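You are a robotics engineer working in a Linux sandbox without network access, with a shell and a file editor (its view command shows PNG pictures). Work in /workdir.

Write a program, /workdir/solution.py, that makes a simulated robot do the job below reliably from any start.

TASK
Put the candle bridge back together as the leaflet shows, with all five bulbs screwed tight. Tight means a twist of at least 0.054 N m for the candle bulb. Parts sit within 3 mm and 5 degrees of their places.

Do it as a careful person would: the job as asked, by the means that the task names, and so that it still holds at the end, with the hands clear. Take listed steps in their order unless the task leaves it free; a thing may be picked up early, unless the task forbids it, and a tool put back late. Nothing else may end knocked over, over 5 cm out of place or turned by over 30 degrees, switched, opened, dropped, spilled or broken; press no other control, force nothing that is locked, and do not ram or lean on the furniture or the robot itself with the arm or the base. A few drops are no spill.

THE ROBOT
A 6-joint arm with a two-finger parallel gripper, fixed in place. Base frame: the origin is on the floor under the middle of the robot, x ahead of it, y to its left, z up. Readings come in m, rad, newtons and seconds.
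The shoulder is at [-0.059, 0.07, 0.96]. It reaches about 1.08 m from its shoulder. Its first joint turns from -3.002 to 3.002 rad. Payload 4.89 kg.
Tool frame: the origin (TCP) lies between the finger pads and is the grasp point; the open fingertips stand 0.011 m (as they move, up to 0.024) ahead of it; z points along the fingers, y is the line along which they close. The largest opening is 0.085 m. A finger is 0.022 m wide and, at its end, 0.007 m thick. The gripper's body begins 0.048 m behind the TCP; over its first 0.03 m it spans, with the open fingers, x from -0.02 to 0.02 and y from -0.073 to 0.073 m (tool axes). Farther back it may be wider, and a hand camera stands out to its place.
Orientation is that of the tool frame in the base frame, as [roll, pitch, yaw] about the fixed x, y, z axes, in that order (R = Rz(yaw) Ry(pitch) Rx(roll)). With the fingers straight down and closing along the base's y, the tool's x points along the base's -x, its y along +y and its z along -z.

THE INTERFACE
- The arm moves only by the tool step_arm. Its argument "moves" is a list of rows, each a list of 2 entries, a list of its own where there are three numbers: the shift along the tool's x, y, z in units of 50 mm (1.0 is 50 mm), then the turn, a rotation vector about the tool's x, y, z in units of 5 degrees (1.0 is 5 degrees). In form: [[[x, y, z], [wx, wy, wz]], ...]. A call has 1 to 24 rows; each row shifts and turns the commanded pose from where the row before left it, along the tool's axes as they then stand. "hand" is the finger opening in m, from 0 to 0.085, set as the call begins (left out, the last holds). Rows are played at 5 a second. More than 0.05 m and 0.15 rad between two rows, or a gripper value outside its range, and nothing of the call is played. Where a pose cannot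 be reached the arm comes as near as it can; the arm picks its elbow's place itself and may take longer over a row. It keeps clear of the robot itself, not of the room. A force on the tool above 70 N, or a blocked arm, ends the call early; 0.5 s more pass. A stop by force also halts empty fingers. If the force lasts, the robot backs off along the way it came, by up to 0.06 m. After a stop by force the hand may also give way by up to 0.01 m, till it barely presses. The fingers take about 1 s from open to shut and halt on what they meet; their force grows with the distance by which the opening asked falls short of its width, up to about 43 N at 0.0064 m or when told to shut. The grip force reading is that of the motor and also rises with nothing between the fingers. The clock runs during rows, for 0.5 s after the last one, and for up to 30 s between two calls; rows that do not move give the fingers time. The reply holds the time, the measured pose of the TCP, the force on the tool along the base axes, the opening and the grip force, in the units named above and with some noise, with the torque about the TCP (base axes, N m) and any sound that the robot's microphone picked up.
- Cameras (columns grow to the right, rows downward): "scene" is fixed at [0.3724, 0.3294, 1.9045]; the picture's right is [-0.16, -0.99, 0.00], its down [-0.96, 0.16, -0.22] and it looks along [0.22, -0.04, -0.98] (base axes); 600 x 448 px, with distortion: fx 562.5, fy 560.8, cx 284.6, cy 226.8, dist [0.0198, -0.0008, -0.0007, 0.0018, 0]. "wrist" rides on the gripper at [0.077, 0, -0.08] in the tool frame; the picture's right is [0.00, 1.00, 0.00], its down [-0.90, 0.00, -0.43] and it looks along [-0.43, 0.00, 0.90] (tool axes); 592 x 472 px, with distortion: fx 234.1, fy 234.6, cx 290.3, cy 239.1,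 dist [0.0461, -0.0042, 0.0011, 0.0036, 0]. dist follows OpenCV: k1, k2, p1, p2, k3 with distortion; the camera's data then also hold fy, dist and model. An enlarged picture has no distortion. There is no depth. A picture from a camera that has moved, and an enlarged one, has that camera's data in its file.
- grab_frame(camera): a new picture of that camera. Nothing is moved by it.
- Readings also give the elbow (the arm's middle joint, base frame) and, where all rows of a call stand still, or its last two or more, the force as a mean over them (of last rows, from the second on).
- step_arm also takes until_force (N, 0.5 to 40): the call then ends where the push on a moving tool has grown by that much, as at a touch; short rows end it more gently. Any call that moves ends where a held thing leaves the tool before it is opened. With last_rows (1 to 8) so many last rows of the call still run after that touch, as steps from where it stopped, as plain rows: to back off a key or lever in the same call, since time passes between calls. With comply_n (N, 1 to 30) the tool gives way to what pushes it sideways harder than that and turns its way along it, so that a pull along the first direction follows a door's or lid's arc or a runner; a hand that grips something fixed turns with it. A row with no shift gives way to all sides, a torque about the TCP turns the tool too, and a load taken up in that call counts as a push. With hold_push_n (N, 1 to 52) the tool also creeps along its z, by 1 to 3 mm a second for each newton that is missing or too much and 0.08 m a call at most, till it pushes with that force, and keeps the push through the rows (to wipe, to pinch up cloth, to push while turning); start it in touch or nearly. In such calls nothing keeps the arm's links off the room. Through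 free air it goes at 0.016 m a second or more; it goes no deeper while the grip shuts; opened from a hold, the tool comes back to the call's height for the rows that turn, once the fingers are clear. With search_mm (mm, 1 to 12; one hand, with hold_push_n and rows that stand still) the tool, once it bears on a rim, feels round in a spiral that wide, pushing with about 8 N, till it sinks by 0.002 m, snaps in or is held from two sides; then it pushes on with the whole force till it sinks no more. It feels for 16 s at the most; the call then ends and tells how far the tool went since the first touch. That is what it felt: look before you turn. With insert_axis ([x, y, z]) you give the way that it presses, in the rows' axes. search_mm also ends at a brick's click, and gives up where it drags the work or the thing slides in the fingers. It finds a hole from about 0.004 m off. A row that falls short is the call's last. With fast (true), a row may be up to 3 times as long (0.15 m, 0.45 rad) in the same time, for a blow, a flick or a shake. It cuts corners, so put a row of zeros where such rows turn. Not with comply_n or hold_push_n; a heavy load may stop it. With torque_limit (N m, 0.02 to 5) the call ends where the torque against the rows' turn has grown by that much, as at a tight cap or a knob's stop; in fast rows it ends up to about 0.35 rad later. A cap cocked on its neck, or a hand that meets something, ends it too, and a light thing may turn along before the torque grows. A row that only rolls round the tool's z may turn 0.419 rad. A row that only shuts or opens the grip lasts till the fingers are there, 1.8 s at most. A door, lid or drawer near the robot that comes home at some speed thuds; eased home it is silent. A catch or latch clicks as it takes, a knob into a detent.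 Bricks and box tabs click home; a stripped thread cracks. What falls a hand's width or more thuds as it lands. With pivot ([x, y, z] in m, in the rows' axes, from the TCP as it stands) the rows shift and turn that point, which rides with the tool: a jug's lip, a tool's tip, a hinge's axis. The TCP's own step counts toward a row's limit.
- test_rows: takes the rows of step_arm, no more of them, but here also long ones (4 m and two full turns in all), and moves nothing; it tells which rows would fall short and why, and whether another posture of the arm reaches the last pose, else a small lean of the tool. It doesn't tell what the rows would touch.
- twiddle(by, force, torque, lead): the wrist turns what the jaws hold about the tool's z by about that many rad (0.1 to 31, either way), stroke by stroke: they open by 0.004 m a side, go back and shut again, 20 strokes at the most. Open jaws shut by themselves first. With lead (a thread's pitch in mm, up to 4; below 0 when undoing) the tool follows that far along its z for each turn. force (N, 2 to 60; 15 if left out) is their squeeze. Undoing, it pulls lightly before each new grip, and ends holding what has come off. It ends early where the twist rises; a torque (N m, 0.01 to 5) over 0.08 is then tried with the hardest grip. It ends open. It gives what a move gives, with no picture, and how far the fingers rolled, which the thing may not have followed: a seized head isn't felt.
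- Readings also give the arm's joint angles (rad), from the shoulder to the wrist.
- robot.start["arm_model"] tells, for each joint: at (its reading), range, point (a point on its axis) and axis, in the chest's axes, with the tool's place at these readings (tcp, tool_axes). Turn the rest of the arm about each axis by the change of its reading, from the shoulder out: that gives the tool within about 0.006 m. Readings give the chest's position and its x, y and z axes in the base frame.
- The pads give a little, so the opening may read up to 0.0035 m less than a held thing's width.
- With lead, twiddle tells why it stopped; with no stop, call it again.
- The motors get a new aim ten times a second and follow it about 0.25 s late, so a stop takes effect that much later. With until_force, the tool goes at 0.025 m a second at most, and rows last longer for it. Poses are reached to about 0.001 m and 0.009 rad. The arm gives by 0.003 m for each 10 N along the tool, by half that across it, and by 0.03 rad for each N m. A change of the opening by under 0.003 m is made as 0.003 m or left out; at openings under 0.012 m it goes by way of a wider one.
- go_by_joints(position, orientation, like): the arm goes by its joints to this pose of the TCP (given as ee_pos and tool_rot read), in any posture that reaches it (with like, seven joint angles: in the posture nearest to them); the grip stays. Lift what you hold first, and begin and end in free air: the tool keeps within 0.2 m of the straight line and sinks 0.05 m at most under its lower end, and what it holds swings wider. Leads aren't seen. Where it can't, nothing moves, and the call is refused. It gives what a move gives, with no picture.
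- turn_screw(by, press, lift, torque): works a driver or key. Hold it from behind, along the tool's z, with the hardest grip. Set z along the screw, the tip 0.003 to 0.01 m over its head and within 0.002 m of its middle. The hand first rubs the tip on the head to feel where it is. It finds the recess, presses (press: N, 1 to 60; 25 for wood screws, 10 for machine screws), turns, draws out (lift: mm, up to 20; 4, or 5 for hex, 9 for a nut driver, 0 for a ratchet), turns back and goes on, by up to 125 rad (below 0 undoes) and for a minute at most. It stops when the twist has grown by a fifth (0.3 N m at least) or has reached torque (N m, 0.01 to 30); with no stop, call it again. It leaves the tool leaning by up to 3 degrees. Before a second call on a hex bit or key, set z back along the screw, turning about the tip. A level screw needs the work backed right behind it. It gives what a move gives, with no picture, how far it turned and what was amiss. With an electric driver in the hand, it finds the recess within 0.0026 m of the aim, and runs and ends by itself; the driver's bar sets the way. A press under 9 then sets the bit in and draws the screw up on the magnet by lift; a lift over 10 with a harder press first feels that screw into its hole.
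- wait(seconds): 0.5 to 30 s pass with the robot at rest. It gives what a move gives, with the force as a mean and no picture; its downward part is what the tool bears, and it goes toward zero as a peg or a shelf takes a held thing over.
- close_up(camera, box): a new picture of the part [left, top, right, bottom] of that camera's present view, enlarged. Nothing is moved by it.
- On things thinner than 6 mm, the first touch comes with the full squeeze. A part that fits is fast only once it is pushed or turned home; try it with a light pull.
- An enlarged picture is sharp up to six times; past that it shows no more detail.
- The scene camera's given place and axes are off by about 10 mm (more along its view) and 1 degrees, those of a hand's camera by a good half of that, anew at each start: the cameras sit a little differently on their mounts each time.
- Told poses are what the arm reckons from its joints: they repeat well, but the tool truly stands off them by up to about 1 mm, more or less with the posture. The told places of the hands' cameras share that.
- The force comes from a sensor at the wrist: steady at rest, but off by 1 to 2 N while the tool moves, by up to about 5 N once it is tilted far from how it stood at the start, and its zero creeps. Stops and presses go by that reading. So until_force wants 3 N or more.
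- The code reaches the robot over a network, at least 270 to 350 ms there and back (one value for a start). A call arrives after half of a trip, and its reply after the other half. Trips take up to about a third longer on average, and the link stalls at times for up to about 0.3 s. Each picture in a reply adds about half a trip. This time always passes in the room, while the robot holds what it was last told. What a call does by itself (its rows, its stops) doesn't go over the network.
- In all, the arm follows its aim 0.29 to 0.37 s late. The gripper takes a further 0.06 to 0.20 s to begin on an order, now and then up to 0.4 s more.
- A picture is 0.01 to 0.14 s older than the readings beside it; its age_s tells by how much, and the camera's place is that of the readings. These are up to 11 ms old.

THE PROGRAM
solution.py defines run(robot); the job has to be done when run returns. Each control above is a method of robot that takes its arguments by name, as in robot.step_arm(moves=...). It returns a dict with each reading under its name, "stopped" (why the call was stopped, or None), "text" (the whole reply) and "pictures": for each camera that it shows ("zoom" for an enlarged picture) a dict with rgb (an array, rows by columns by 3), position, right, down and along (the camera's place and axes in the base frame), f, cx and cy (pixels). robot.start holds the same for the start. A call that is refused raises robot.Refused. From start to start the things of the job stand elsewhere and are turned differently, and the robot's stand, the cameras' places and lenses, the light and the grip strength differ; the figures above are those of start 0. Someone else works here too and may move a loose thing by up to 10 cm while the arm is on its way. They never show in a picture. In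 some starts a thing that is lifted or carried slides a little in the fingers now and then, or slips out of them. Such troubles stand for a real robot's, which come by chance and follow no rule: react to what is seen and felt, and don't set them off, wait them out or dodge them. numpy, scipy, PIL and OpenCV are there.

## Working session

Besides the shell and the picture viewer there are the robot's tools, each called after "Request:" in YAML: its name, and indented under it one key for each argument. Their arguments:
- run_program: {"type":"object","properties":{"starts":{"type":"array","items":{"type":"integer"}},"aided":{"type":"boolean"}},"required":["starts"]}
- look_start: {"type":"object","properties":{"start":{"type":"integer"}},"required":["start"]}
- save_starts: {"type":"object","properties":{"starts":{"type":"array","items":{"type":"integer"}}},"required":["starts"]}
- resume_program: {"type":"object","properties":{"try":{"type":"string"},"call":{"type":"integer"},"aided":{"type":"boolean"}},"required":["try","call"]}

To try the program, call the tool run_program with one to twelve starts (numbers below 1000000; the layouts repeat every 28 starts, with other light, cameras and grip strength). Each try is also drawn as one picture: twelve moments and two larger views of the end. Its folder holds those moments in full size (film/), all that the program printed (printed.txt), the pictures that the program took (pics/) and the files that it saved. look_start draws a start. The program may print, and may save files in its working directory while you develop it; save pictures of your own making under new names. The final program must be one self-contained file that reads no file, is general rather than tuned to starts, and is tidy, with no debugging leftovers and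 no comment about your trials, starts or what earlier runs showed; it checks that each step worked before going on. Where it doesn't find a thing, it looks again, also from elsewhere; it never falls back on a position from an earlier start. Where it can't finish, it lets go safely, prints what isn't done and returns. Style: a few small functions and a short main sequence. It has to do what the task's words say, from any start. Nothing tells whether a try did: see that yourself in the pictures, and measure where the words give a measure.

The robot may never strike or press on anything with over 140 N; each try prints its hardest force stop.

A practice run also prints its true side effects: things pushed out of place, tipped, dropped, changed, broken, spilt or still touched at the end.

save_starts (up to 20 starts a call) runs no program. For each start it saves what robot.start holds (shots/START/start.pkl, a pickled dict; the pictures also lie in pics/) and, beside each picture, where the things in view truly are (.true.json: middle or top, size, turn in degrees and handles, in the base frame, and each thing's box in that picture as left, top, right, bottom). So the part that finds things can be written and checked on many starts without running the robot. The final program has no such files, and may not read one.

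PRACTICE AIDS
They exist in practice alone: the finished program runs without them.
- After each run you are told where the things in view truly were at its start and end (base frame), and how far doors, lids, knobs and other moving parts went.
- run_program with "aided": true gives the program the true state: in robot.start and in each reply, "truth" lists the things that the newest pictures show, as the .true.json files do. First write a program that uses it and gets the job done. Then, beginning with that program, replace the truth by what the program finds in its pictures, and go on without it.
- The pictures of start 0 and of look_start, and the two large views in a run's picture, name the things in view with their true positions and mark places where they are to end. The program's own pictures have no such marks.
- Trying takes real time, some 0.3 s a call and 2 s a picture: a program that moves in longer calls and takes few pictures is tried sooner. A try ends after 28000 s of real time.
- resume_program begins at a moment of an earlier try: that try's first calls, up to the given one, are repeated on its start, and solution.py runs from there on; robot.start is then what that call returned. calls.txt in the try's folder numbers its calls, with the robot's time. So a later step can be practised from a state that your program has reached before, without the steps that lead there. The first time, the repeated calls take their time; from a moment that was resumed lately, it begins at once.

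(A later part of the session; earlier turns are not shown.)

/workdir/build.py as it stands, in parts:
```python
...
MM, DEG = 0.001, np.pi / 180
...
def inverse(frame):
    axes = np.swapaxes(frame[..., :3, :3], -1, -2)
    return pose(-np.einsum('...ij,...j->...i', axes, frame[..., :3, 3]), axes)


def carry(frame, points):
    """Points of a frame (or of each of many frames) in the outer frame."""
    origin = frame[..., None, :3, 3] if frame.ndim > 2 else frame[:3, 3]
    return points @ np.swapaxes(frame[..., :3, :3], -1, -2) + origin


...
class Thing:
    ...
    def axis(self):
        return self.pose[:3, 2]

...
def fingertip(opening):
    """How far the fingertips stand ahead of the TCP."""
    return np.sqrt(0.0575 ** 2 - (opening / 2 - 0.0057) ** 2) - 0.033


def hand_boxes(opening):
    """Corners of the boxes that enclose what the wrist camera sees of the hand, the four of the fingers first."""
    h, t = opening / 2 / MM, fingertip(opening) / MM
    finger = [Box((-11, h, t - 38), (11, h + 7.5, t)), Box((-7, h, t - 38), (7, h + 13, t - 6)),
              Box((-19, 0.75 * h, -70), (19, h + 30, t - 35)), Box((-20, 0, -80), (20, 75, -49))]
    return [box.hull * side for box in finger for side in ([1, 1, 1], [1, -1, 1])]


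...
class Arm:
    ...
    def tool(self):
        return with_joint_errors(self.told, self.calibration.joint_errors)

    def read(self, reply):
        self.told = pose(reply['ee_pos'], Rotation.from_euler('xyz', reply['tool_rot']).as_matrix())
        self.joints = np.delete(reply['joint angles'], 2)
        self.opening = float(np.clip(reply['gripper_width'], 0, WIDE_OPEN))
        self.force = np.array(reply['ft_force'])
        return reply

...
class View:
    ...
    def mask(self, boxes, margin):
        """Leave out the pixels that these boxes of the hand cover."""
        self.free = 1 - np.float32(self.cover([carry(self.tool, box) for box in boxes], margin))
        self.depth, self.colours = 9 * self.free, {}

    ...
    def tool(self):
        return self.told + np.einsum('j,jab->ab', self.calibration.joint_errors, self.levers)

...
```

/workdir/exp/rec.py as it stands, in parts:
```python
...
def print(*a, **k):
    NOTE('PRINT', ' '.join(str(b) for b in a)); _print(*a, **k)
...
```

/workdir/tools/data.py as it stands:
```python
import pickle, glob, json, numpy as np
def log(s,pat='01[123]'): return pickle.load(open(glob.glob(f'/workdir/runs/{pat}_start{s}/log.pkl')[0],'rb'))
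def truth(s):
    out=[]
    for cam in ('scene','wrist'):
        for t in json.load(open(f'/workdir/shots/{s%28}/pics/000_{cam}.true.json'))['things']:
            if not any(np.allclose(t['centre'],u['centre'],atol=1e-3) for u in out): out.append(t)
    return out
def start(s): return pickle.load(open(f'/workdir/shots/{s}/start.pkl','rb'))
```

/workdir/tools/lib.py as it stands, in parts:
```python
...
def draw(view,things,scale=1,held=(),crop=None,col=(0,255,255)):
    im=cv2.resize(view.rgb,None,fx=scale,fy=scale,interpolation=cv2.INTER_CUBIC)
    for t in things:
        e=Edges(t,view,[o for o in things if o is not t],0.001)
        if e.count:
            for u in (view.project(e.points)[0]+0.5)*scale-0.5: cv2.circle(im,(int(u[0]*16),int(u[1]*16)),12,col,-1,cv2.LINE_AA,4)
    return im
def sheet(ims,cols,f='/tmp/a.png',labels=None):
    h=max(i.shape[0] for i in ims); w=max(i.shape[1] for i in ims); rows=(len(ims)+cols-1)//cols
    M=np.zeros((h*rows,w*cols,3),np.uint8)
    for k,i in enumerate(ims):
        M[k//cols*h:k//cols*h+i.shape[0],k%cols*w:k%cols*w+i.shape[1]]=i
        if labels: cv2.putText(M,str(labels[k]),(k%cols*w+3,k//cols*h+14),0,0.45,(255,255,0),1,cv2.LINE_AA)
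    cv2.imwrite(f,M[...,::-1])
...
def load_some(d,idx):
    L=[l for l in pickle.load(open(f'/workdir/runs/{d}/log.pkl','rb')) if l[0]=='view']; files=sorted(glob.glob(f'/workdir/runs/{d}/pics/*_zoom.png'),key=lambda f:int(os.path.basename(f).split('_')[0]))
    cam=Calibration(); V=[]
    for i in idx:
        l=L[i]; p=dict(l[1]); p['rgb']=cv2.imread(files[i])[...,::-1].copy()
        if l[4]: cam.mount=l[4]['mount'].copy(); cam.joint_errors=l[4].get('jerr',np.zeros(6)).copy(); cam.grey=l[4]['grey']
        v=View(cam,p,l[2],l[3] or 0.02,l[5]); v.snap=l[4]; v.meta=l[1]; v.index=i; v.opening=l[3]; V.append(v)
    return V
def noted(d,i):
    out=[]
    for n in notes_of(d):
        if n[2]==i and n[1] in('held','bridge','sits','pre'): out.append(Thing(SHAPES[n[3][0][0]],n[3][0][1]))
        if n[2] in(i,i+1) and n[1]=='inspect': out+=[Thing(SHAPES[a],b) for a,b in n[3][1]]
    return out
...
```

```bash
cd /workdir && sed -n 78,125p runs/050_start240/notes.txt | grep -vE " (slid|bridge|hole) " | cut -c1-150; echo; sed -n 112,139p runs/050_start247/notes.txt | grep -vE " (slid|bridge|hole) " | cut -c1-150
```

```text
v62 c158 sits <ring [687  55 846] t8> 0.21 (0.92 0.16 27.92) 8.54
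v64 c162 inspect <ring [592 176 756] t50> [<ring [592 176 757] t50> <toadstool [550 143 768] t0>] []
v64 c162 plan cost 2.4 tilt 14/40 w 39.4+5.0
v65 c164 pre <ring [591 176 757] t50> 0.81 (-0.45 -0.12 0.00)
v65 c166 grip None 0.48 38.90 39.40 (-1.50 -0.20 1.70)
v65 c167 free False (-0.10 0.50 -1.10)
v66 c170 held <ring [687  56 904] t1> 0.99 (0.24 0.16 -0.44) 0.69
v67 c172 insert stopped in row 18: FORCE 49.04 64.00 (-0.34 -0.05) (0.70 0.00 0.40)
v68 c175 sits <ring [688  54 826] t2> 0.89 (0.68 -1.48 7.60) 2.10
v69 c177 sits <ring [687  55 828] t14> 1.00 (-0.53 1.19 10.99) 13.56
v70 c179 sits <ring [687  54 829] t11> 0.87 (-0.00 0.08 11.64) 11.04
v70 c179 PRINT drip ring at +70 mm: it is not home and is put in anew
v70 c179 plan cost 1.6 tilt 0/0 w 39.4+5.0
v71 c181 pre <ring [687  54 828] t0> 0.50 (0.78 -0.92 0.00)
v71 c182 grip stopped in row 6: FORCE 15.48 49.20 39.40 (-0.90 0.10 0.50)
v71 c184 PRINT drip ring at +70 mm: the fingers did not get hold of the drip ring
v73 c188 inspect <ring [686  55 828] t0> [<ring [687  55 818] t1> <ring [702  84 838] t75> <sleeve [628  46 750] t90>] []
v73 c188 plan cost 1.7 tilt 9/10 w 39.4+5.0
v74 c191 pre <ring [686  55 818] t1> 0.87 (-0.25 -0.01 0.00)
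v74 c193 grip None 1.04 39.30 39.40 (-0.50 -0.60 3.50)
v74 c194 free False (-0.70 1.10 -0.20)
v75 c197 held <ring [686  56 904] t1> 0.86 (-0.30 0.97 -0.42) 0.77
v76 c199 insert None 63.78 64.00 (0.27 -0.09) (-0.40 0.80 2.50)
v77 c202 sits <ring [686  55 818] t1> 0.96 (0.29 -0.12 0.45) 0.98
v79 c206 inspect <ring [702  84 838] t75> [<ring [703  84 838] t78>] []
v79 c206 plan cost 4.0 tilt 33/60 w 39.4+5.0
v80 c208 pre <ring [702  83 838] t78> 0.74 (-0.33 -0.59 0.00)
v80 c210 grip None 0.58 39.30 39.40 (-0.10 0.10 1.20)
v80 c211 free False (0.90 -0.30 0.30)
v80 c213 SABOTAGE <ring [778 102 890] t38> 14 21 (20.28 119.87 150.62)
v80 c214 TEXT heard: thud
v80 c215 PRINT drip ring at +0 mm: practice drop

v83 c214 pre <ring [385 327 746] t180> 0.75 (1.08 -0.01 0.00)
v83 c216 grip None 0.22 39.40 39.40 (-2.60 -2.10 -3.10)
v83 c217 free False (0.00 -0.10 0.10)
v83 c221 aside <ring [621 147 759] t90> None (-0.10 -0.20 0.14) (2.80 -2.30 -2.50)
v85 c227 inspect <ring [621 147 759] t90> [<ring [623 147 760] t87>] []
v85 c227 plan cost 2.6 tilt 27/60 w 39.4+5.0
v86 c229 pre <ring [623 147 760] t87> 0.62 (0.38 0.05 0.00)
v86 c231 grip None 0.62 38.60 39.40 (-1.90 0.10 0.90)
v86 c232 free False (0.90 -1.30 0.20)
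v87 c236 held <ring [463 290 932] t7> 0.81 (9.68 -1.75 -17.46) 7.38
v89 c239 held <ring [484 285 930] t1> 0.89 (-0.29 -0.10 0.97) 1.74
v90 c241 insert stopped in row 7: FORCE -1.55 60.00 (-0.11 -0.34) (-2.30 -1.50 -2.20)
v90 c242 felt stopped in row 1: it sank and bears again, or is held from two sides
v90 c242 feel True 7.96 (3.19 -1.14) (-2.30 -2.10 -2.90)
v91 c245 sits <ring [483 285 845] t0> 0.00 (0.00 0.00 0.00) 0.00
v92 c247 sits <ring [484 287 901] t0> 0.21 (0.53 0.67 55.77) 0.54
v93 c249 sits <ring [484 287 843] t2> -0.08 (0.39 0.46 -1.73) 2.48
v93 c249 PRINT drip ring at +0 mm: the drip ring is not in its seat
```

```bash
cd /workdir && grep -E "^v4[1-6] " runs/042_start110/notes.txt | grep -E "plan|pre|grip|held" | cut -c1-150; cat > /tmp/q.py <<'E'
exec(open('/workdir/tools/lib.py').read())
ims=[]
for d,idx in ('042_start110',[44,46,48]),('050_start247',[86,87,89]):
    for v in load_some(d,idx):
        T=noted(d,v.index); v.mask(hand_boxes(v.opening)[:4],0.5*MM)
        if T: print(d,v.index,np.round(carry(inverse(v.tool),T[0].middle)/MM,1),np.round(T[0].axis@v.tool[:3,:3],2), 'tip',fingertip(v.opening)/MM)
        im=draw(v,T,2); ims.append(cv2.resize(im,(470,375),interpolation=cv2.INTER_AREA))
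sheet(ims,3)
E
python3 /tmp/q.py
```

```text
v42 c110 plan cost 1.9 tilt 0/40 w 39.4+5.0
v43 c112 pre <ring [641 340 755] t40> 0.86 (-0.31 -0.17 0.00)
v43 c114 grip None 0.70 39.20 39.40 (-1.20 -1.50 2.50)
v44 c118 held <ring [632 133 940] t5> 0.86 (-3.42 -1.92 -11.11) 4.62
v46 c121 held <ring [642 147 924] t5> 0.80 (17.01 1.68 -7.28) 5.08
042_start110 44 [-2.8 -1.5  8.6] [-0.69  0.04 -0.72] tip 22.794623396882965
042_start110 46 [14.2  0.2  1.3] [-0.74 -0.01 -0.67] tip 22.794623396882965
042_start110 48 [13.9  0.2  1.8] [-0.74 -0.01 -0.67] tip 22.794623396882965
050_start247 86 [-28.1  -0.4  89.5] [-0.86 -0.02 -0.5 ] tip 21.322440114560393
050_start247 87 [17.5 -1.4  0. ] [-0.8   0.04 -0.6 ] tip 22.868506334069824
050_start247 89 [17.2 -1.6  1. ] [-0.8   0.01 -0.6 ] tip 22.868506334069824
```

View /tmp/a.png

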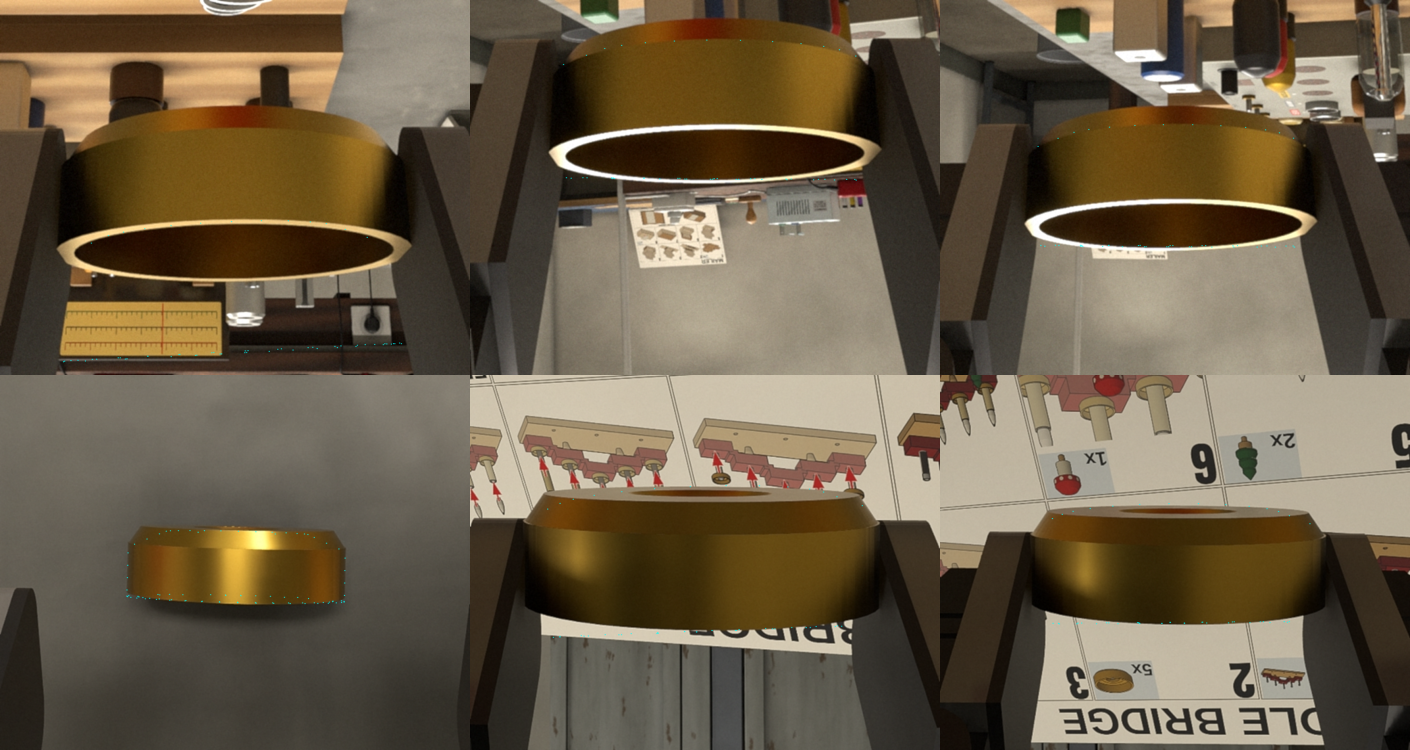

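```bash
cd /workdir && ls && wc -l src/*.py && cat tools/build.sh && cat src/10_base.py src/20_shapes.py
```

```text
build.py
exp
pics
runs
shots
solution.py
src
start0
tools
   104 src/10_base.py
   225 src/20_shapes.py
   224 src/30_arm.py
   133 src/40_view.py
   173 src/50_fit.py
   100 src/60_scene.py
   130 src/65_parts.py
    78 src/70_plan.py
   347 src/75_grasp.py
   605 src/80_job.py
  2119 total
#!/bin/bash
cd /workdir; python3 - "$@" <<'P'
import glob,sys
s='\n'.join(open(f).read() for f in sorted(glob.glob('src/*.py')))
for f in sys.argv[1:]: s+='\n'+open(f).read()
compile(s,'solution.py','exec'); open('solution.py','w').write(s)
P
"""Put the candle bridge together: drip rings, sleeves, bulbs (screwed tight), firs and the toadstool.

Every thing on the table has a shape model. The models are fitted to pictures of the wrist camera, and
grasps and paths are planned against them. Lengths are in m, except in the shape tables (mm).
"""
import functools
import itertools
from collections import namedtuple

import cv2
import numpy as np
from scipy.optimize import least_squares
from scipy.spatial.transform import Rotation

MM, DEG = 0.001, np.pi / 180
X, Y, UP = np.eye(3)
RANDOM = np.random.default_rng(1)


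class Trouble(Exception):
    """A step did not work; the caller may look again and try anew."""


class Astray(Trouble):
    """Something is not where it is thought to be; the whole table needs another look."""


# ---------------------------------------------------------------- geometry

def dot(a, b):
    return np.einsum('...i,...i->...', a, b)


def length(v):
    return np.sqrt(dot(v, v))


def unit(v):
    return v / np.maximum(length(v), 1e-12)[..., None]


def angle(a, b):
    return np.arccos(np.clip(dot(unit(a), unit(b)), -1, 1))


def heading(yaw, rise=0.0):
    """Unit vectors of the given compass direction and angle over the horizon."""
    return np.stack(np.broadcast_arrays(np.cos(yaw) * np.cos(rise), np.sin(yaw) * np.cos(rise), np.sin(rise)), -1)


def pose(place=(0, 0, 0), axes=np.eye(3)):
    place = np.asarray(place, float)
    result = np.zeros(np.broadcast_shapes(place.shape[:-1], axes.shape[:-2]) + (4, 4))
    result[..., :3, :3], result[..., :3, 3], result[..., 3, 3] = axes, place, 1
    return result


def turn(vector):
    vector = np.asarray(vector, float)
    return Rotation.from_rotvec(vector.reshape(-1, 3)).as_matrix().reshape(vector.shape + (3,))


def turn_between(a, b):
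    """Rotation vector that takes pose a to pose b, in the axes of a."""
    return Rotation.from_matrix(np.swapaxes(a[..., :3, :3], -1, -2) @ b[..., :3, :3]).as_rotvec()


def axes_from(z, towards_x):
    y = unit(np.cross(z, towards_x))
    return np.stack(np.broadcast_arrays(np.cross(y, z), y, z), -1)


def inverse(frame):
    axes = np.swapaxes(frame[..., :3, :3], -1, -2)
    return pose(-np.einsum('...ij,...j->...i', axes, frame[..., :3, 3]), axes)


def carry(frame, points):
    """Points of a frame (or of each of many frames) in the outer frame."""
    origin = frame[..., None, :3, 3] if frame.ndim > 2 else frame[:3, 3]
    return points @ np.swapaxes(frame[..., :3, :3], -1, -2) + origin


def shifted(frame, by):
    return pose(frame[..., :3, 3] + by, frame[..., :3, :3])


def nudged(frame, change, about):
    """The frame shifted by change[:3] and turned by change[3:] about a point, all in outer axes."""
    rotation = turn(change[..., 3:])
    arm = np.einsum('...ij,...j->...i', rotation, frame[..., :3, 3] - about)
    return pose(about + change[..., :3] + arm, rotation @ frame[..., :3, :3])


def spaced(start, end, step):
    """Middles of the equal pieces, each at most a step long, between two points."""
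    start, end = np.atleast_1d(start).astype(float), np.atleast_1d(end).astype(float)
    count = max(1, int(np.ceil(length(end - start) / step)))
    return start + (end - start) * ((np.arange(count) + 0.5) / count)[:, None]


def ramp(values, zero, one):
    return np.clip((values - zero) / (one - zero), 0, 1)


# ---------------------------------------------------------------- shapes

class Box:
    """A cuboid between two corners (mm); the colour is that of its top."""

    def __init__(self, low, high, colour=None, seen=True):
        self.low, self.high = np.array(low) * MM, np.array(high) * MM
        self.colour, self.seen = colour, seen
        self.hull = np.array(list(itertools.product(*zip(self.low, self.high))))

    def distance(self, points):
        over = np.maximum(self.low - points, points - self.high)
        return length(np.maximum(over, 0)) + np.minimum(functools.reduce(np.maximum, over.T), 0)

    def outline(self, eye, step):
        edges = [(a, b) for a, b in itertools.combinations(self.hull, 2) if np.count_nonzero(a - b) == 1]
        lines = [spaced(a, b, step) for a, b in edges]
        return np.vstack(lines), np.vstack([0 * line + unit(b - a) for line, (a, b) in zip(lines, edges)])

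    def patches(self):
        xs, ys = (spaced(self.low[k], self.high[k], 0.025)[:, 0] for k in (0, 1))
        points = np.array(list(itertools.product(xs, ys, [self.high[2]])))
        return points, 0 * points + UP * np.prod((self.high - self.low)[:2]) / len(points)


class Lathe:
    """A turned body with an upright axis; the profile (radius, height in mm) runs outward at the bottom.

    The corners of the profile with the given numbers (or else all) are sharp enough to be seen as rims.
    """
    CELL, MARGIN = 0.2 * MM, 20 * MM

    def __init__(self, profile, colour=None, at=(0, 0, 0), seen=True, sharp=None):
        self.profile, self.at = np.array(profile, float) * MM, np.array(at) * MM
        self.colour, self.seen = colour, seen
        self.sides = list(zip(self.profile, self.profile[1:]))
        self.sharp = range(len(profile)) if sharp is None else sharp
        self.hull = np.vstack([self.circle(r, z, 12)[0] for r, z in self.profile])
        self.low, self.high = self.hull.min(0), self.hull.max(0)
        self.corner = np.array([0, self.profile[:, 1].min() - self.MARGIN])
        size = np.int32((self.profile.max(0) + self.MARGIN - self.corner) / self.CELL)
        solid = np.zeros(size[::-1], np.uint8)
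        cv2.fillPoly(solid, [np.int32(np.round((self.profile - self.corner) / self.CELL))], 1)
        outside, inside = (cv2.distanceTransform(mask, cv2.DIST_L2, 5) for mask in (1 - solid, solid))
        self.table = (outside - np.maximum(inside - 1, 0)) * self.CELL

    def circle(self, radius, height, count):
        outward = heading((np.arange(count) + 0.5) * 2 * np.pi / count)
        return self.at + radius * outward + height * UP, outward

    def distance(self, points):
        local = points - self.at
        cells = (np.stack([np.hypot(local[..., 0], local[..., 1]), local[..., 2]], -1) - self.corner) / self.CELL
        near = np.clip(cells, 0, np.array(self.table.shape[::-1]) - 1)
        column, row = np.moveaxis(np.int32(near + 0.5), -1, 0)
        return self.table[row, column] + length(cells - near) * self.CELL

    def outline(self, eye, step):
        """Points and tangents of the rims and of the lines where the surface turns away from the eye."""
        points, tangents, eye = [], [], eye - self.at
        for k in np.flatnonzero(self.profile[:-1, 0] > 0):
            rim, outward = self.circle(*self.profile[k], max(12, int(2 * np.pi * self.profile[k, 0] / step)))
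            before, after = (dot((b - a)[1] * outward - (b - a)[0] * UP, eye + self.at - rim) for a, b in (self.sides[k - 1], self.sides[k]))
            shown = (before * after < 0) | (k in self.sharp)
            points.append(rim[shown])
            tangents.append(np.cross(UP, outward[shown]))
        for a, b in self.sides:
            (r, z), (dr, dz) = spaced(a, b, min(step, 5 * MM)).T, unit(b - a)
            cosine = (r[0] + dr * (eye[2] - z[0]) / dz) / max(np.hypot(*eye[:2]), 1e-6) if dz > 0.1 else 1
            for side in (-1, 1) if abs(cosine) < 1 and length(b - a) > 1.5 * MM else ():
                outward = heading(np.arctan2(eye[1], eye[0]) + side * np.arccos(cosine))
                points.append(self.at + r[:, None] * outward + z[:, None] * UP)
                tangents.append(np.tile(dr * outward + dz * UP, (len(r), 1)))
        return np.vstack(points), np.vstack(tangents)

    def patches(self):
        """Points of the surface with their normals, which are as long as the patches are large."""
        points, normals = [], []
        for a, b in self.sides:
            stations = spaced(a, b, 7 * MM)
            dr, dz = (b - a) / len(stations)
            for r, z in stations:
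                ring, outward = self.circle(r, z, 8 if r < 12 * MM else 14)
                points.append(ring)
                normals.append((dz * outward - dr * UP) * 2 * np.pi * r / len(ring))
        return np.vstack(points), np.vstack(normals)


class Shape:
    """A kind of thing: solid pieces, the holes seen in them, and the coloured skin by which it is found."""

    def __init__(self, name, pieces, holes=(), skin=None, step=3 * MM):
        self.name, self.pieces, self.holes, self.step = name, pieces, holes, step
        self.hull = np.vstack([piece.hull for piece in pieces])
        self.low, self.high = self.hull.min(0), self.hull.max(0)
        self.middle, self.corners = (self.low + self.high) / 2, Box(self.low / MM, self.high / MM).hull
        self.skin = [(piece.colour, *piece.patches()) for piece in skin or pieces if piece.colour]
        self.colour = self.skin[0][0] if self.skin else None
        self.one_side = sum(length(normals).sum() for _, _, normals in self.skin) / 4

    def distance(self, points, reach):
        """Signed distance of the points from the surface, capped at the reach."""
        result = np.full(len(points), reach)
        x, y, z = np.ascontiguousarray(points.T)
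        for piece in self.pieces:
            low, high = piece.low - reach, piece.high + reach
            near = np.flatnonzero((x > low[0]) & (x < high[0]) & (y > low[1]) & (y < high[1]) & (z > low[2]) & (z < high[2]))
            if len(near):
                result[near] = np.minimum(result[near], piece.distance(points[near]))
        return result

    def outline(self, eye):
        lines = [piece.outline(eye, self.step) for piece in [*self.pieces, *self.holes] if piece.seen]
        return np.vstack([points for points, _ in lines]), np.vstack([tangents for _, tangents in lines])


def rod(radius, height, at, **more):
    return Lathe([(0, 0), (radius, 0), (radius, height), (0, height)], at=at, **more)


def hole(radius, at):
    return Lathe([(radius, 0), (0, 0)], at=at)


RING = Shape('drip ring', [Lathe([(7.05, 0), (13, 0), (19.7, 3), (19.7, 12), (17.7, 12), (17.7, 7), (11, 4), (7.05, 4),
                                  (7.05, 0)], sharp=[3, 4, 7])],
             skin=[Lathe([(7, 1), (19.7, 3), (19.7, 12), (7, 9)], 'brass')])
SLEEVE = Shape('candle sleeve', [Lathe([(8, 0), (9.22, 0), (9.22, 59.5), (8, 59.5), (7, 58.5), (7, 1), (8, 0)],
                                       sharp=[1, 2, 4, 5])],
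               skin=[Lathe([(7, 0), (9.2, 0), (9.2, 59.5), (7, 59.5)], 'cream'),
                     Lathe([(0, 0), (7, 0)], 'hollow'), Lathe([(7, 59.5), (0, 59.5)], 'hollow')])
BULB = Shape('candle bulb', [Lathe([(0, 0), (1.9, 0), (4.35, 2.5), (4.35, 10.3), (6.85, 10.3), (7.57, 13), (7.6, 24),
                                    (6.6, 31), (5, 39), (1.15, 50.4), (0, 50.4)], sharp=[4])],
             skin=[Lathe([(0, 10.3), (7.5, 11), (7.6, 24), (5, 39), (1.2, 50.4)], 'white'),
                   Lathe([(0, 0), (4.35, 2), (4.35, 10.3)], 'brass')])
FIR = Shape('fir tree', [Lathe([(0, 0), (4, 0), (4, 12), (10, 12), (10, 26), (15.9, 26), (15.9, 30.9), (10.2, 42),
                                (13.45, 42), (13.45, 46.9), (7.9, 57), (9.95, 57), (9.95, 61.9), (1, 75), (0, 75)],
                               sharp=[1, 3, 5])],
            skin=[Lathe([(10, 26), (15.9, 26), (15.5, 31), (12, 47), (9, 62), (1, 75)], 'green')])
TOADSTOOL = Shape('toadstool', [Lathe([(0, 0), (4, 0), (4, 12), (9.6, 12), (8.55, 36), (16.95, 36), (16.95, 44.5),
                                       (13.5, 50), (8.7, 54), (4, 56), (0, 56)], sharp=[1, 3, 5])],
                  skin=[Lathe([(8.5, 36), (17, 36), (17, 44.5), (13.5, 50), (4, 56), (0, 56)], 'red'),
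                        Lathe([(4, 12), (9.6, 12), (9.3, 20)], 'white')])

POSTS = [(-140, 30, 108.8), (140, 30, 108.8), (-70, 30, 135.8), (70, 30, 135.8), (0, 30, 162.8)]
BRIDGE_HOLES = [(-105, -32, 20), (105, -32, 20), (0, -32, 20)]
BRIDGE_MARKS = np.array([*POSTS, *BRIDGE_HOLES]) * MM
POST_LENGTH = 64
BRIDGE_BLOCKS = [Box((max(x - 34.5, -167), 8.5, z - 88), (min(x + 34.5, 167), 51.5, z - POST_LENGTH), 'red') for x, _, z in POSTS]
BRIDGE = Shape('candle bridge',
               [Box((-175, -58, 3), (175, 58, 20), 'wood'), *BRIDGE_BLOCKS,
                *[Box((x - 9.5, 9, z - 11), (x + 9.5, 51, z), 'red') for x, z in ((-105, 51.8), (-35, 78.8), (35, 78.8), (105, 51.8))],
                *[rod(6.5, POST_LENGTH, (x, y, z - POST_LENGTH)) for x, y, z in POSTS]],
               holes=[hole(4.1, at) for at in BRIDGE_HOLES] + [hole(4.9, at) for at in POSTS],
               skin=[*BRIDGE_BLOCKS, Box((-175, -58, 0), (175, 0, 20), 'wood')], step=10 * MM)
PEG_BOARD = Shape('peg board', [Box((-75, -140, 0), (75, 140, 12), 'wood'),
                                *[rod(6.25, 13, (-42, y, 12), colour='wood') for y in range(-110, 111, 55)]], step=10 * MM)
HOLE_BOARD = Shape('hole board', [Box((-75, -140, 0), (75, 140, 22), 'wood')],
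                   holes=[hole(5.25, (-40, y, 22)) for y in range(-110, 111, 55)]
                   + [hole(4.5, (35, y, 22)) for y in (-90, 0, 90)], step=10 * MM)
VALVE_RACK = Shape('valve rack', [Box((-90, -150, 0), (90, 150, 24), 'wood'), Box((6, -122, 24), (34, -102, 44)),
                                  *[rod(19, top - 24, (x, y, 24), seen=False) for x in (-62, 0, 62)
                                    for y, top in ((-34, 82), (38, 95), (113, 113))]], step=10 * MM)
LEAFLET = Shape('leaflet', [Box((-210, 0, -3), (210, 301, 0))], step=15 * MM,
                skin=[*[Box((x - 38, y, -1), (x + 38, y + 22, 0), 'print') for x in (-150, -50, 50, 150) for y in (48, 173)],
                      *[Box((-200, y, -1), (200, y + 20, 0), 'paper') for y in (115, 235)]])
LEAFLET_SLOPE = 60.4 * DEG
TABLE = Shape('table', [Box((0, 0, -30), (2400, 700, 0))], step=15 * MM)
SURROUNDINGS = Shape('wall and radio', [Box((-500, -1000, -700), (0, 1500, 1500)), Box((1175, 130, 0), (1800, 420, 140)),
                                        Box((1140, 430, 0), (1800, 660, 280))])
TABLE_FROM_RACK = pose((-1.052, -0.198, 0))


class Thing:
    """A shape at a pose in the base frame."""

    def __init__(self, shape, frame):
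        self.shape, self.pose = shape, frame

    @property
    def middle(self):
        return carry(self.pose, self.shape.middle)

    @property
    def axis(self):
        return self.pose[:3, 2]

    @property
    def hull(self):
        return carry(self.pose, self.shape.hull)

    def distance(self, points, reach):
        return self.shape.distance(carry(inverse(self.pose), points), reach)


def without(things, *left_out):
    return [thing for thing in things if thing not in left_out]


def distance_to(things, points, reach):
    """Distance of each point from the nearest of the things, capped at the reach."""
    flat = points.reshape(-1, 3)
    result = np.full(len(flat), reach)
    x, y, z = columns = np.ascontiguousarray(flat.T)
    least, most = columns.min(1, initial=np.inf), columns.max(1, initial=-np.inf)
    for thing in things:
        corners = thing.pose[:3, :3] @ thing.shape.corners.T + thing.pose[:3, 3:]
        low, high = corners.min(1) - reach, corners.max(1) + reach
        if np.all(low < most) and np.all(high > least):
            near = np.flatnonzero((z < high[2]) & (x > low[0]) & (x < high[0]) & (y > low[1]) & (y < high[1]))
            if len(near):
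                result[near] = np.minimum(result[near], thing.distance(flat[near], reach))
    return result.reshape(points.shape[:-1])


SIGHT_STEPS = np.concatenate([[1, 2, 3.2, 4.6, 6.2, 8, 10, 12.5, 15, 18], np.arange(22, 130, 6), np.arange(130, 320, 10)]) * MM


def in_sight(points, eye, things):
    """Tells for each point whether no thing lies between it and the eye."""
    along = np.minimum(SIGHT_STEPS, length(eye - points)[..., None])
    rays = points[..., None, :] + along[..., None] * unit(eye - points)[..., None, :]
    return np.all(distance_to(things, rays, 5 * MM) > np.minimum(0.025 * along - 0.45 * MM, 3 * MM), -1)
```

```bash
cd /workdir && cat src/30_arm.py src/40_view.py
```

```text
# ---------------------------------------------------------------- the arm's and the hand's geometry

SHOULDER = np.array([0.06, 0, 0.96])
UPPER_ARM, FOREARM, WRIST_SIDE, WRIST_DROP, HAND_LENGTH = 0.425, 0.3922, 0.1337, 0.0998, 0.2421
JOINT_LOW = np.array([-2.9, -1.5, 0.12, -1.1, 0.3, -2.98])
JOINT_HIGH = np.array([2.9, 1.9, 2.7, 4.7, 2.85, 2.98])
WIDE_OPEN = 0.085


def arm_points(joints):
    """Elbow, forearm's end, the two wrist centres, and the tool's pose."""
    q = np.moveaxis(joints, -1, 0)
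    left = heading(q[0] + np.pi / 2)
    elbow = SHOULDER + UPPER_ARM * heading(q[0], np.pi / 2 - q[1])
    end = elbow + FOREARM * heading(q[0], np.pi / 2 - q[1] - q[2])
    drop = heading(q[0], q[3] - q[1] - q[2])
    z = np.cos(q[4])[..., None] * left + np.sin(q[4])[..., None] * np.cross(left, drop)
    x = -np.cos(q[5])[..., None] * drop - np.sin(q[5])[..., None] * np.cross(z, drop)
    inner = end + WRIST_SIDE * left
    outer = inner + WRIST_DROP * drop
    return elbow, end, inner, outer, pose(outer + HAND_LENGTH * z, axes_from(z, x))


def tool_at(joints):
    return arm_points(joints)[-1]


def joints_for(tool):
    """Joint angles (elbow up) for tool poses; NaN where a pose is out of reach."""
    x, z = tool[..., :3, 0], tool[..., :3, 2]
    wrist = tool[..., :3, 3] - HAND_LENGTH * z - SHOULDER
    with np.errstate(invalid='ignore', divide='ignore'):
        swing = np.arctan2(wrist[..., 1], wrist[..., 0]) - np.arcsin(WRIST_SIDE / length(wrist[..., :2]))
        ahead, left = heading(swing), heading(swing + np.pi / 2)
        drop = unit(np.cross(z, left))
        end = wrist - WRIST_DROP * drop
        out, high = dot(end, ahead), end[..., 2]
        bend = np.arccos((out ** 2 + high ** 2 - UPPER_ARM ** 2 - FOREARM ** 2) / (2 * UPPER_ARM * FOREARM))
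        lift = np.arctan2(out, high) - np.arctan2(FOREARM * np.sin(bend), UPPER_ARM + FOREARM * np.cos(bend))
        joints = np.stack([swing, lift, bend, lift + bend + np.arctan2(drop[..., 2], dot(drop, ahead)),
                           angle(z, left), np.arctan2(-dot(x, np.cross(z, drop)), -dot(x, drop))], -1)
        return np.where(np.all((joints > JOINT_LOW) & (joints < JOINT_HIGH), -1)[..., None], joints, np.nan)


def with_joint_errors(tools, errors):
    """Tool poses as they come out when each joint stands off by a little."""
    moved = tool_at(joints_for(tools) + errors)
    return np.where(np.isfinite(moved), moved, tools)


def fingertip(opening):
    """How far the fingertips stand ahead of the TCP."""
    return np.sqrt(0.0575 ** 2 - (opening / 2 - 0.0057) ** 2) - 0.033


def hand_boxes(opening):
    """Corners of the boxes that enclose what the wrist camera sees of the hand, the four of the fingers first."""
    h, t = opening / 2 / MM, fingertip(opening) / MM
    finger = [Box((-11, h, t - 38), (11, h + 7.5, t)), Box((-7, h, t - 38), (7, h + 13, t - 6)),
              Box((-19, 0.75 * h, -70), (19, h + 30, t - 35)), Box((-20, 0, -80), (20, 75, -49))]
    return [box.hull * side for box in finger for side in ([1, 1, 1], [1, -1, 1])]


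def finger_spheres(opening):
    """Centres and radii of the spheres and bare points that stand for the fingers: their corners, and the rest."""
    h, t = opening / 2 / MM, fingertip(opening) / MM
    grid = itertools.product
    corners = [*grid((-11, 11), [h + 7.5], [t], [0]), *grid((-7, 7), [h + 13], [t - 6], [0])]
    rest = [*grid((-11, -5.5, 0, 5.5, 11), [h], [t], [0]), *grid((-5.5, 0, 5.5), [h + 7.5], [t], [0]),
            *grid((-11, 11), (h, h + 7.5), t - np.array([5, 10, 16, 22, 29, 36]), [0]),
            *grid((-7, 0, 7), [h + 3.75], t - np.array([4, 11, 18, 25, 32]), [3.75]),
            *grid([0], [h + 6.5], t - np.array([12, 19, 26, 33]), [6.5]),
            *grid((-7, 7), [h + 13], t - np.array([16, 26]), [0])]
    return [np.vstack([finger, np.array(finger) * [1, -1, 1, 1]]) * MM for finger in (corners, rest)]


def hand_spheres(opening):
    """The same for the knuckles, the palm, the hand's body and the camera, with some room to spare."""
    h, t = opening / 2 / MM, fingertip(opening) / MM
    grid = itertools.product
    return MM * np.array([*grid((-9, 9), (-h - 20, -0.75 * h - 12, 0.75 * h + 12, h + 20), [t - 48], [13]),
                          *grid((-3, 3), (-52, -26, 0, 26, 52), (-70, -88), [23]),
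                          *grid([0], [0], (-115, -140, -165), [44]), (0, 0, -200, 52),
                          (83, 0, -101, 26), (55, 0, -112, 19), *grid([-43], [0], (-92, -111), [19])])


def room_for_spheres(centres, radii, things, enough):
    return (distance_to(things, centres, enough + radii.max()) - radii).min(-1)


def room_for_hand(tools, opening, things, enough=12 * MM):
    """Least distance between the hand and the things for each tool pose, up to what is enough; negative in touch."""
    room = np.full(len(tools), enough)
    corners, fingers = finger_spheres(opening)
    for spheres in corners, hand_spheres(opening), fingers:
        free = room > 0
        room[free] = np.minimum(room[free], room_for_spheres(carry(tools[free], spheres[:, :3]), spheres[:, 3], things, enough))
    return room


def room_for_arm(joints, things, enough=12 * MM):
    """The same for the arm's links; negative where the arm is folded too tightly or there is no posture."""
    valid = np.isfinite(joints[:, 0])
    elbow, end, inner, outer, tools = arm_points(joints[valid])
    forearm = np.linspace(elbow, end + 0.01 * unit(end - elbow), 11, axis=1) + 0.05 * (inner - end)[:, None]
    housings = (end, inner), (inner, outer), (outer, outer + 0.08 * tools[:, :3, 2])
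    wrist = np.concatenate([np.linspace(a - 0.02 * unit(b - a), b, 5, axis=1) for a, b in housings], 1)
    hand = carry(tools, np.array([[0, 0, 0], [0.085, 0, -0.1], [0, 0, -0.1], [0, 0, -HAND_LENGTH]]))
    apart = (length(hand[:, :, None] - forearm[:, None]).min(2) - [0.125, 0.1, 0.125, 0.125]).min(1)
    off_column = length((np.concatenate([hand, wrist], 1) - SHOULDER)[..., :2]).min(1) - 0.2
    room = room_for_spheres(np.concatenate([forearm, wrist], 1), np.append(np.linspace(0.085, 0.063, 11), [0.052] * 15), things, enough)
    result = np.full(len(joints), -1.0)
    result[valid] = np.where(np.minimum(apart, off_column) > 0, room, -1)
    return np.minimum(result, enough)


def joint_line(start, end):
    """Postures along a straight line in joint space, close enough together to be played as rows."""
    count = max(1, int(np.abs(end - start).max() / 0.14))
    while True:
        joints = np.linspace(start, end, count + 1)
        tools = tool_at(joints)
        excess = max(length(np.diff(tools[:, :3, 3], axis=0)).max() / 0.044,
                     length(turn_between(tools[:-1], tools[1:])).max() / 0.135)
        if excess <= 1:
            return joints[1:]
        count = int(np.ceil(count * excess))


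def straight_line(start, end, step):
    """Tool poses from one pose (left out) to another."""
    rotation, shift = turn_between(start, end), end[:3, 3] - start[:3, 3]
    count = max(1, int(np.ceil(max(length(shift), 0.33 * length(rotation)) / step)))
    shares = np.arange(1, count + 1)[:, None] / count
    return pose(start[:3, 3] + shares * shift, start[:3, :3] @ turn(shares * rotation))


def eased(start, tools):
    """The tool poses, ending in two short steps, which the arm follows more exactly than a long one."""
    last = np.diff(np.concatenate([start[None], tools])[-2:, :3, 3], axis=0)[0]
    if length(last) < 6.6 * MM:
        return tools
    return np.concatenate([tools[:-1], shifted(tools[-1], np.array([-4.4, -2.2, 0])[:, None] * MM * unit(last))])


# ---------------------------------------------------------------- talking to the robot

STILL = [[0, 0, 0], [0, 0, 0]]


class Arm:
    """The robot's controls, and its latest readings."""

    def __init__(self, robot):
        self.robot, self.calibration = robot, Calibration()
        self.read(robot.start)
        self.lens = robot.start['pictures']['wrist']
        self.camera_on_tool = inverse(self.told) @ camera_pose(self.lens)

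    @property
    def tool(self):
        return with_joint_errors(self.told, self.calibration.joint_errors)

    def read(self, reply):
        self.told = pose(reply['ee_pos'], Rotation.from_euler('xyz', reply['tool_rot']).as_matrix())
        self.joints = np.delete(reply['joint angles'], 2)
        self.opening = float(np.clip(reply['gripper_width'], 0, WIDE_OPEN))
        self.force = np.array(reply['ft_force'])
        return reply

    def ask(self, control, **arguments):
        try:
            return getattr(self.robot, control)(**arguments)
        except self.robot.Refused as refusal:
            raise Trouble(f'{control} was refused: {refusal}') from refusal

    def do(self, control, **arguments):
        return self.read(self.ask(control, **arguments))

    def follow(self, tools, **options):
        """Move through tool poses. Returns why the arm stopped early, or None."""
        tools = with_joint_errors(tools, -self.calibration.joint_errors)
        tools = eased(self.told, np.concatenate([straight_line(self.told, tools[0], 0.045), tools[1:]]))
        while len(tools):
            chain, tools = np.concatenate([self.told[None], tools[:22]]), tools[22:]
            shifts = (inverse(chain[:-1]) @ chain[1:])[:, :3, 3] / 0.05
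            turns = turn_between(chain[:-1], chain[1:]) / (5 * DEG)
            reply = self.do('step_arm', moves=np.stack([shifts, turns], 1).tolist() + [STILL, STILL], **options)
            if reply['stopped']:
                return reply['stopped']
            if length(self.told[:3, 3] - chain[-1, :3, 3]) > 5 * MM or length(turn_between(self.told, chain[-1])) > 0.04:
                return 'the arm fell short'
        return None

    def move(self, target, step=0.02, **options):
        return self.follow(straight_line(self.tool, target, step), **options)

    def set_opening(self, opening):
        self.do('step_arm', moves=[STILL], hand=float(np.clip(opening, 0, WIDE_OPEN)))

    def feel(self, way):
        """Press the held part along a way and feel round in a spiral; tells if it sank in or is held from two sides."""
        reply = self.do('step_arm', moves=[STILL], hold_push_n=6, search_mm=4, insert_axis=(way @ self.tool[:3, :3]).tolist())
        NOTE('felt', reply['stopped'])
        return 'it sank' in (reply['stopped'] or '')

    def look(self, points=None):
        """An enlarged picture of the wrist camera that holds the given points, or else the whole of its view."""
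        size = np.array(self.lens['rgb'].shape[1::-1])
        low, high, distance = np.zeros(2), size, 0.5
        if points is not None:
            local = carry(inverse(self.tool @ self.camera_on_tool @ self.calibration.correction), points)
            flat = np.clip(local[:, :2] / np.maximum(local[:, 2:], 0.01), -1.3, 1.3)
            pixels = flat * (1 + self.lens['dist'][0] * dot(flat, flat))[:, None] * self.lens['f']
            pixels = np.clip(pixels + [self.lens['cx'], self.lens['cy']], 0, size)
            half = size / 2 * np.clip((np.ptp(pixels, axis=0) / size).max(), 1 / 6, 1)
            middle = np.clip((pixels.min(0) + pixels.max(0)) / 2, half, size - half)
            low, high, distance = middle - half, middle + half, max(local[:, 2].mean(), 0.1)
        picture = self.ask('close_up', camera='wrist', box=[int(edge) for edge in (*low, *high)])['pictures']['zoom']
        told = pose(self.told[:3, 3], camera_pose(picture)[:3, :3] @ self.camera_on_tool[:3, :3].T)
        picture = dict(picture, position=carry(told, self.camera_on_tool[:3, 3]))
        return View(self.calibration, picture, told, self.opening, distance)


# ---------------------------------------------------------------- pictures

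def colour_map(name, rgb, grey, part_size):
    """How much (0 to 1) each pixel looks like the named colour, given the grey in which the table is shown."""
    red, green, blue = np.moveaxis(np.log(np.float32(rgb / grey) + 0.04), -1, 0)
    redness, yellowness = red - green, green - blue
    clipped = ramp(rgb[..., 0], 245, 253)
    redness_at_most = redness + 0.2 * clipped
    if name == 'wood':
        return ramp(yellowness + 0.06 * ramp(rgb[..., 1], 245, 253), 0.12, 0.22) * ramp(redness_at_most, 0.03, 0.08) * ramp(redness, 0.5, 0.4)
    if name == 'red':
        return ramp(redness - np.maximum(yellowness, 0), 0.12, 0.28)
    if name == 'print':
        return ramp(redness_at_most + yellowness, 0.12, 0.25) * ramp(rgb[..., 2], 235, 215)
    if name == 'paper':
        return ramp(green, -0.4, 0.4) * ramp(red - blue, 0.25, 0.15)
    if name == 'green':
        return ramp(redness_at_most, -0.1, -0.25) * ramp(yellowness, 0, 0.1)
    if name == 'brass':
        glare = np.maximum(ramp(green, 0.7, 0.85), ramp(rgb[..., 2], 225, 245))
        return np.maximum(ramp(yellowness - redness, 0.25, 0.4) * ramp(redness_at_most, -0.08, 0), glare)
    if name == 'cream':
        lit = ramp(yellowness, 0.08, 0.14) * ramp(yellowness, 0.5, 0.4) * ramp(green, -0.6, -0.3)
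        plain = lit * ramp(redness, -0.05, 0) * ramp(redness, 0.18, 0.12)
        return np.maximum(plain + clipped * (0.5 - plain), 0.4 * colour_map('wood', rgb, grey, part_size))
    patch = np.ones((part_size, part_size), np.uint8)
    if name == 'hollow':
        return ramp(cv2.morphologyEx(green, cv2.MORPH_BLACKHAT, patch), 0.1, 0.4)
    standing_out = ramp(cv2.morphologyEx(blue, cv2.MORPH_TOPHAT, patch), 0.08, 0.25)
    return standing_out * ramp(yellowness, 0.2, 0.13) * ramp(np.abs(redness), 0.2, 0.12) * ramp(green, -0.5, -0.1)


class Calibration:
    """The errors of the wrist camera's mount and of the joints' readings, and the grey in which the table is shown."""

    def __init__(self):
        self.mount, self.joint_errors, self.grey = np.zeros(6), np.zeros(6), np.full(3, 90.0)

    @property
    def correction(self):
        return pose(self.mount[:3], turn(self.mount[3:]))


def camera_pose(picture):
    return pose(picture['position'], np.column_stack([picture[axis] for axis in ('right', 'down', 'along')]))


class View:
    """An enlarged picture of the wrist camera, with the hand masked out."""

    def __init__(self, calibration, picture, told, opening, distance):
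        self.calibration, self.told, self.distance = calibration, told, distance
        self.levers = (with_joint_errors(told, 1e-4 * np.eye(6)) - told) / 1e-4
        self.on_tool = inverse(told) @ camera_pose(picture)
        self.rgb = np.asarray(picture['rgb'])[..., :3]
        self.focal, self.centre = picture['f'], np.array([picture['cx'], picture['cy']])
        self.smooth = cv2.GaussianBlur(self.rgb.astype(np.float32), (0, 0), 0.8)
        self.mask(hand_boxes(opening), 3 * MM)

    def mask(self, boxes, margin):
        """Leave out the pixels that these boxes of the hand cover."""
        self.free = 1 - np.float32(self.cover([carry(self.tool, box) for box in boxes], margin))
        self.depth, self.colours = 9 * self.free, {}

    @property
    def tool(self):
        return self.told + np.einsum('j,jab->ab', self.calibration.joint_errors, self.levers)

    @property
    def pose(self):
        return self.tool @ self.on_tool @ self.calibration.correction

    @property
    def eye(self):
        return self.pose[:3, 3]

    def project(self, points):
        """Pixels and depths of points of the base frame."""
        local = carry(inverse(self.pose), points)
        depth = np.maximum(local[..., 2], 0.01)
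        return self.centre + self.focal * local[..., :2] / depth[..., None], depth

    def rays(self, pixels):
        """Directions of the lines of sight through some pixels, scaled to unit depth."""
        return np.column_stack([(pixels - self.centre) / self.focal, np.ones(len(pixels))]) @ self.pose[:3, :3].T

    def holds(self, points, border=0):
        pixels, _ = self.project(points)
        return np.all((pixels > border) & (pixels < np.array(self.free.shape[::-1]) - border), -1)

    def hide_behind(self, things):
        """Note for each pixel how deep the camera can see before it meets the hand or one of the things."""
        self.depth = 9 * self.free
        for thing in things:
            eye = carry(inverse(thing.pose), self.eye)
            for piece in thing.shape.pieces:
                rows, columns = np.nonzero(self.cover([carry(thing.pose, piece.hull)]))
                rays = self.rays(np.column_stack([columns, rows])) @ thing.pose[:3, :3] + 1e-9
                entry = np.minimum((piece.low - eye) / rays, (piece.high - eye) / rays).max(1)
                self.depth[rows, columns] = np.minimum(self.depth[rows, columns], entry)

    def cover(self, clouds, margin=0.0):
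        """Mask of the convex hulls of some clouds of points."""
        mask = np.zeros(self.rgb.shape[:2], np.uint8)
        for cloud in clouds:
            pixels, depth = self.project(cloud)
            hull = cv2.convexHull(np.int32(np.clip(np.round(pixels), -8000, 8000)))
            cv2.fillConvexPoly(mask, hull, 1)
            cv2.polylines(mask, [hull], True, 1, int(np.clip(2 * margin * self.focal / depth.max(), 1, 200)))
        return mask

    def silhouette(self, things, margin=0.0, but=None):
        """Mask of the things, without their pieces of one colour."""
        return self.cover([carry(thing.pose, piece.hull) for thing in things for piece in thing.shape.pieces
                           if not but or piece.colour != but], margin)

    def colour(self, name):
        """Map from -1 (not of this colour) over 0 (hidden by the hand) to 1."""
        if name not in self.colours:
            part_size = int(24 * MM * self.focal / self.distance) | 1
            likeness = colour_map(name, self.smooth, self.calibration.grey, part_size)
            self.colours[name] = np.float32(2 * likeness - 1) * self.free
        return self.colours[name]


def sample(image, pixels):
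    """Interpolated values of an image; zero outside it."""
    flat = np.float32(pixels.reshape(-1, 2))
    padded = np.vstack([flat, np.zeros((-len(flat) % 1000, 2), np.float32)]).reshape(-1, 1000, 2)
    values = cv2.remap(image, padded, None, cv2.INTER_LINEAR)
    return values.reshape((-1,) + image.shape[2:])[:len(flat)].reshape(pixels.shape[:-1] + image.shape[2:])
```

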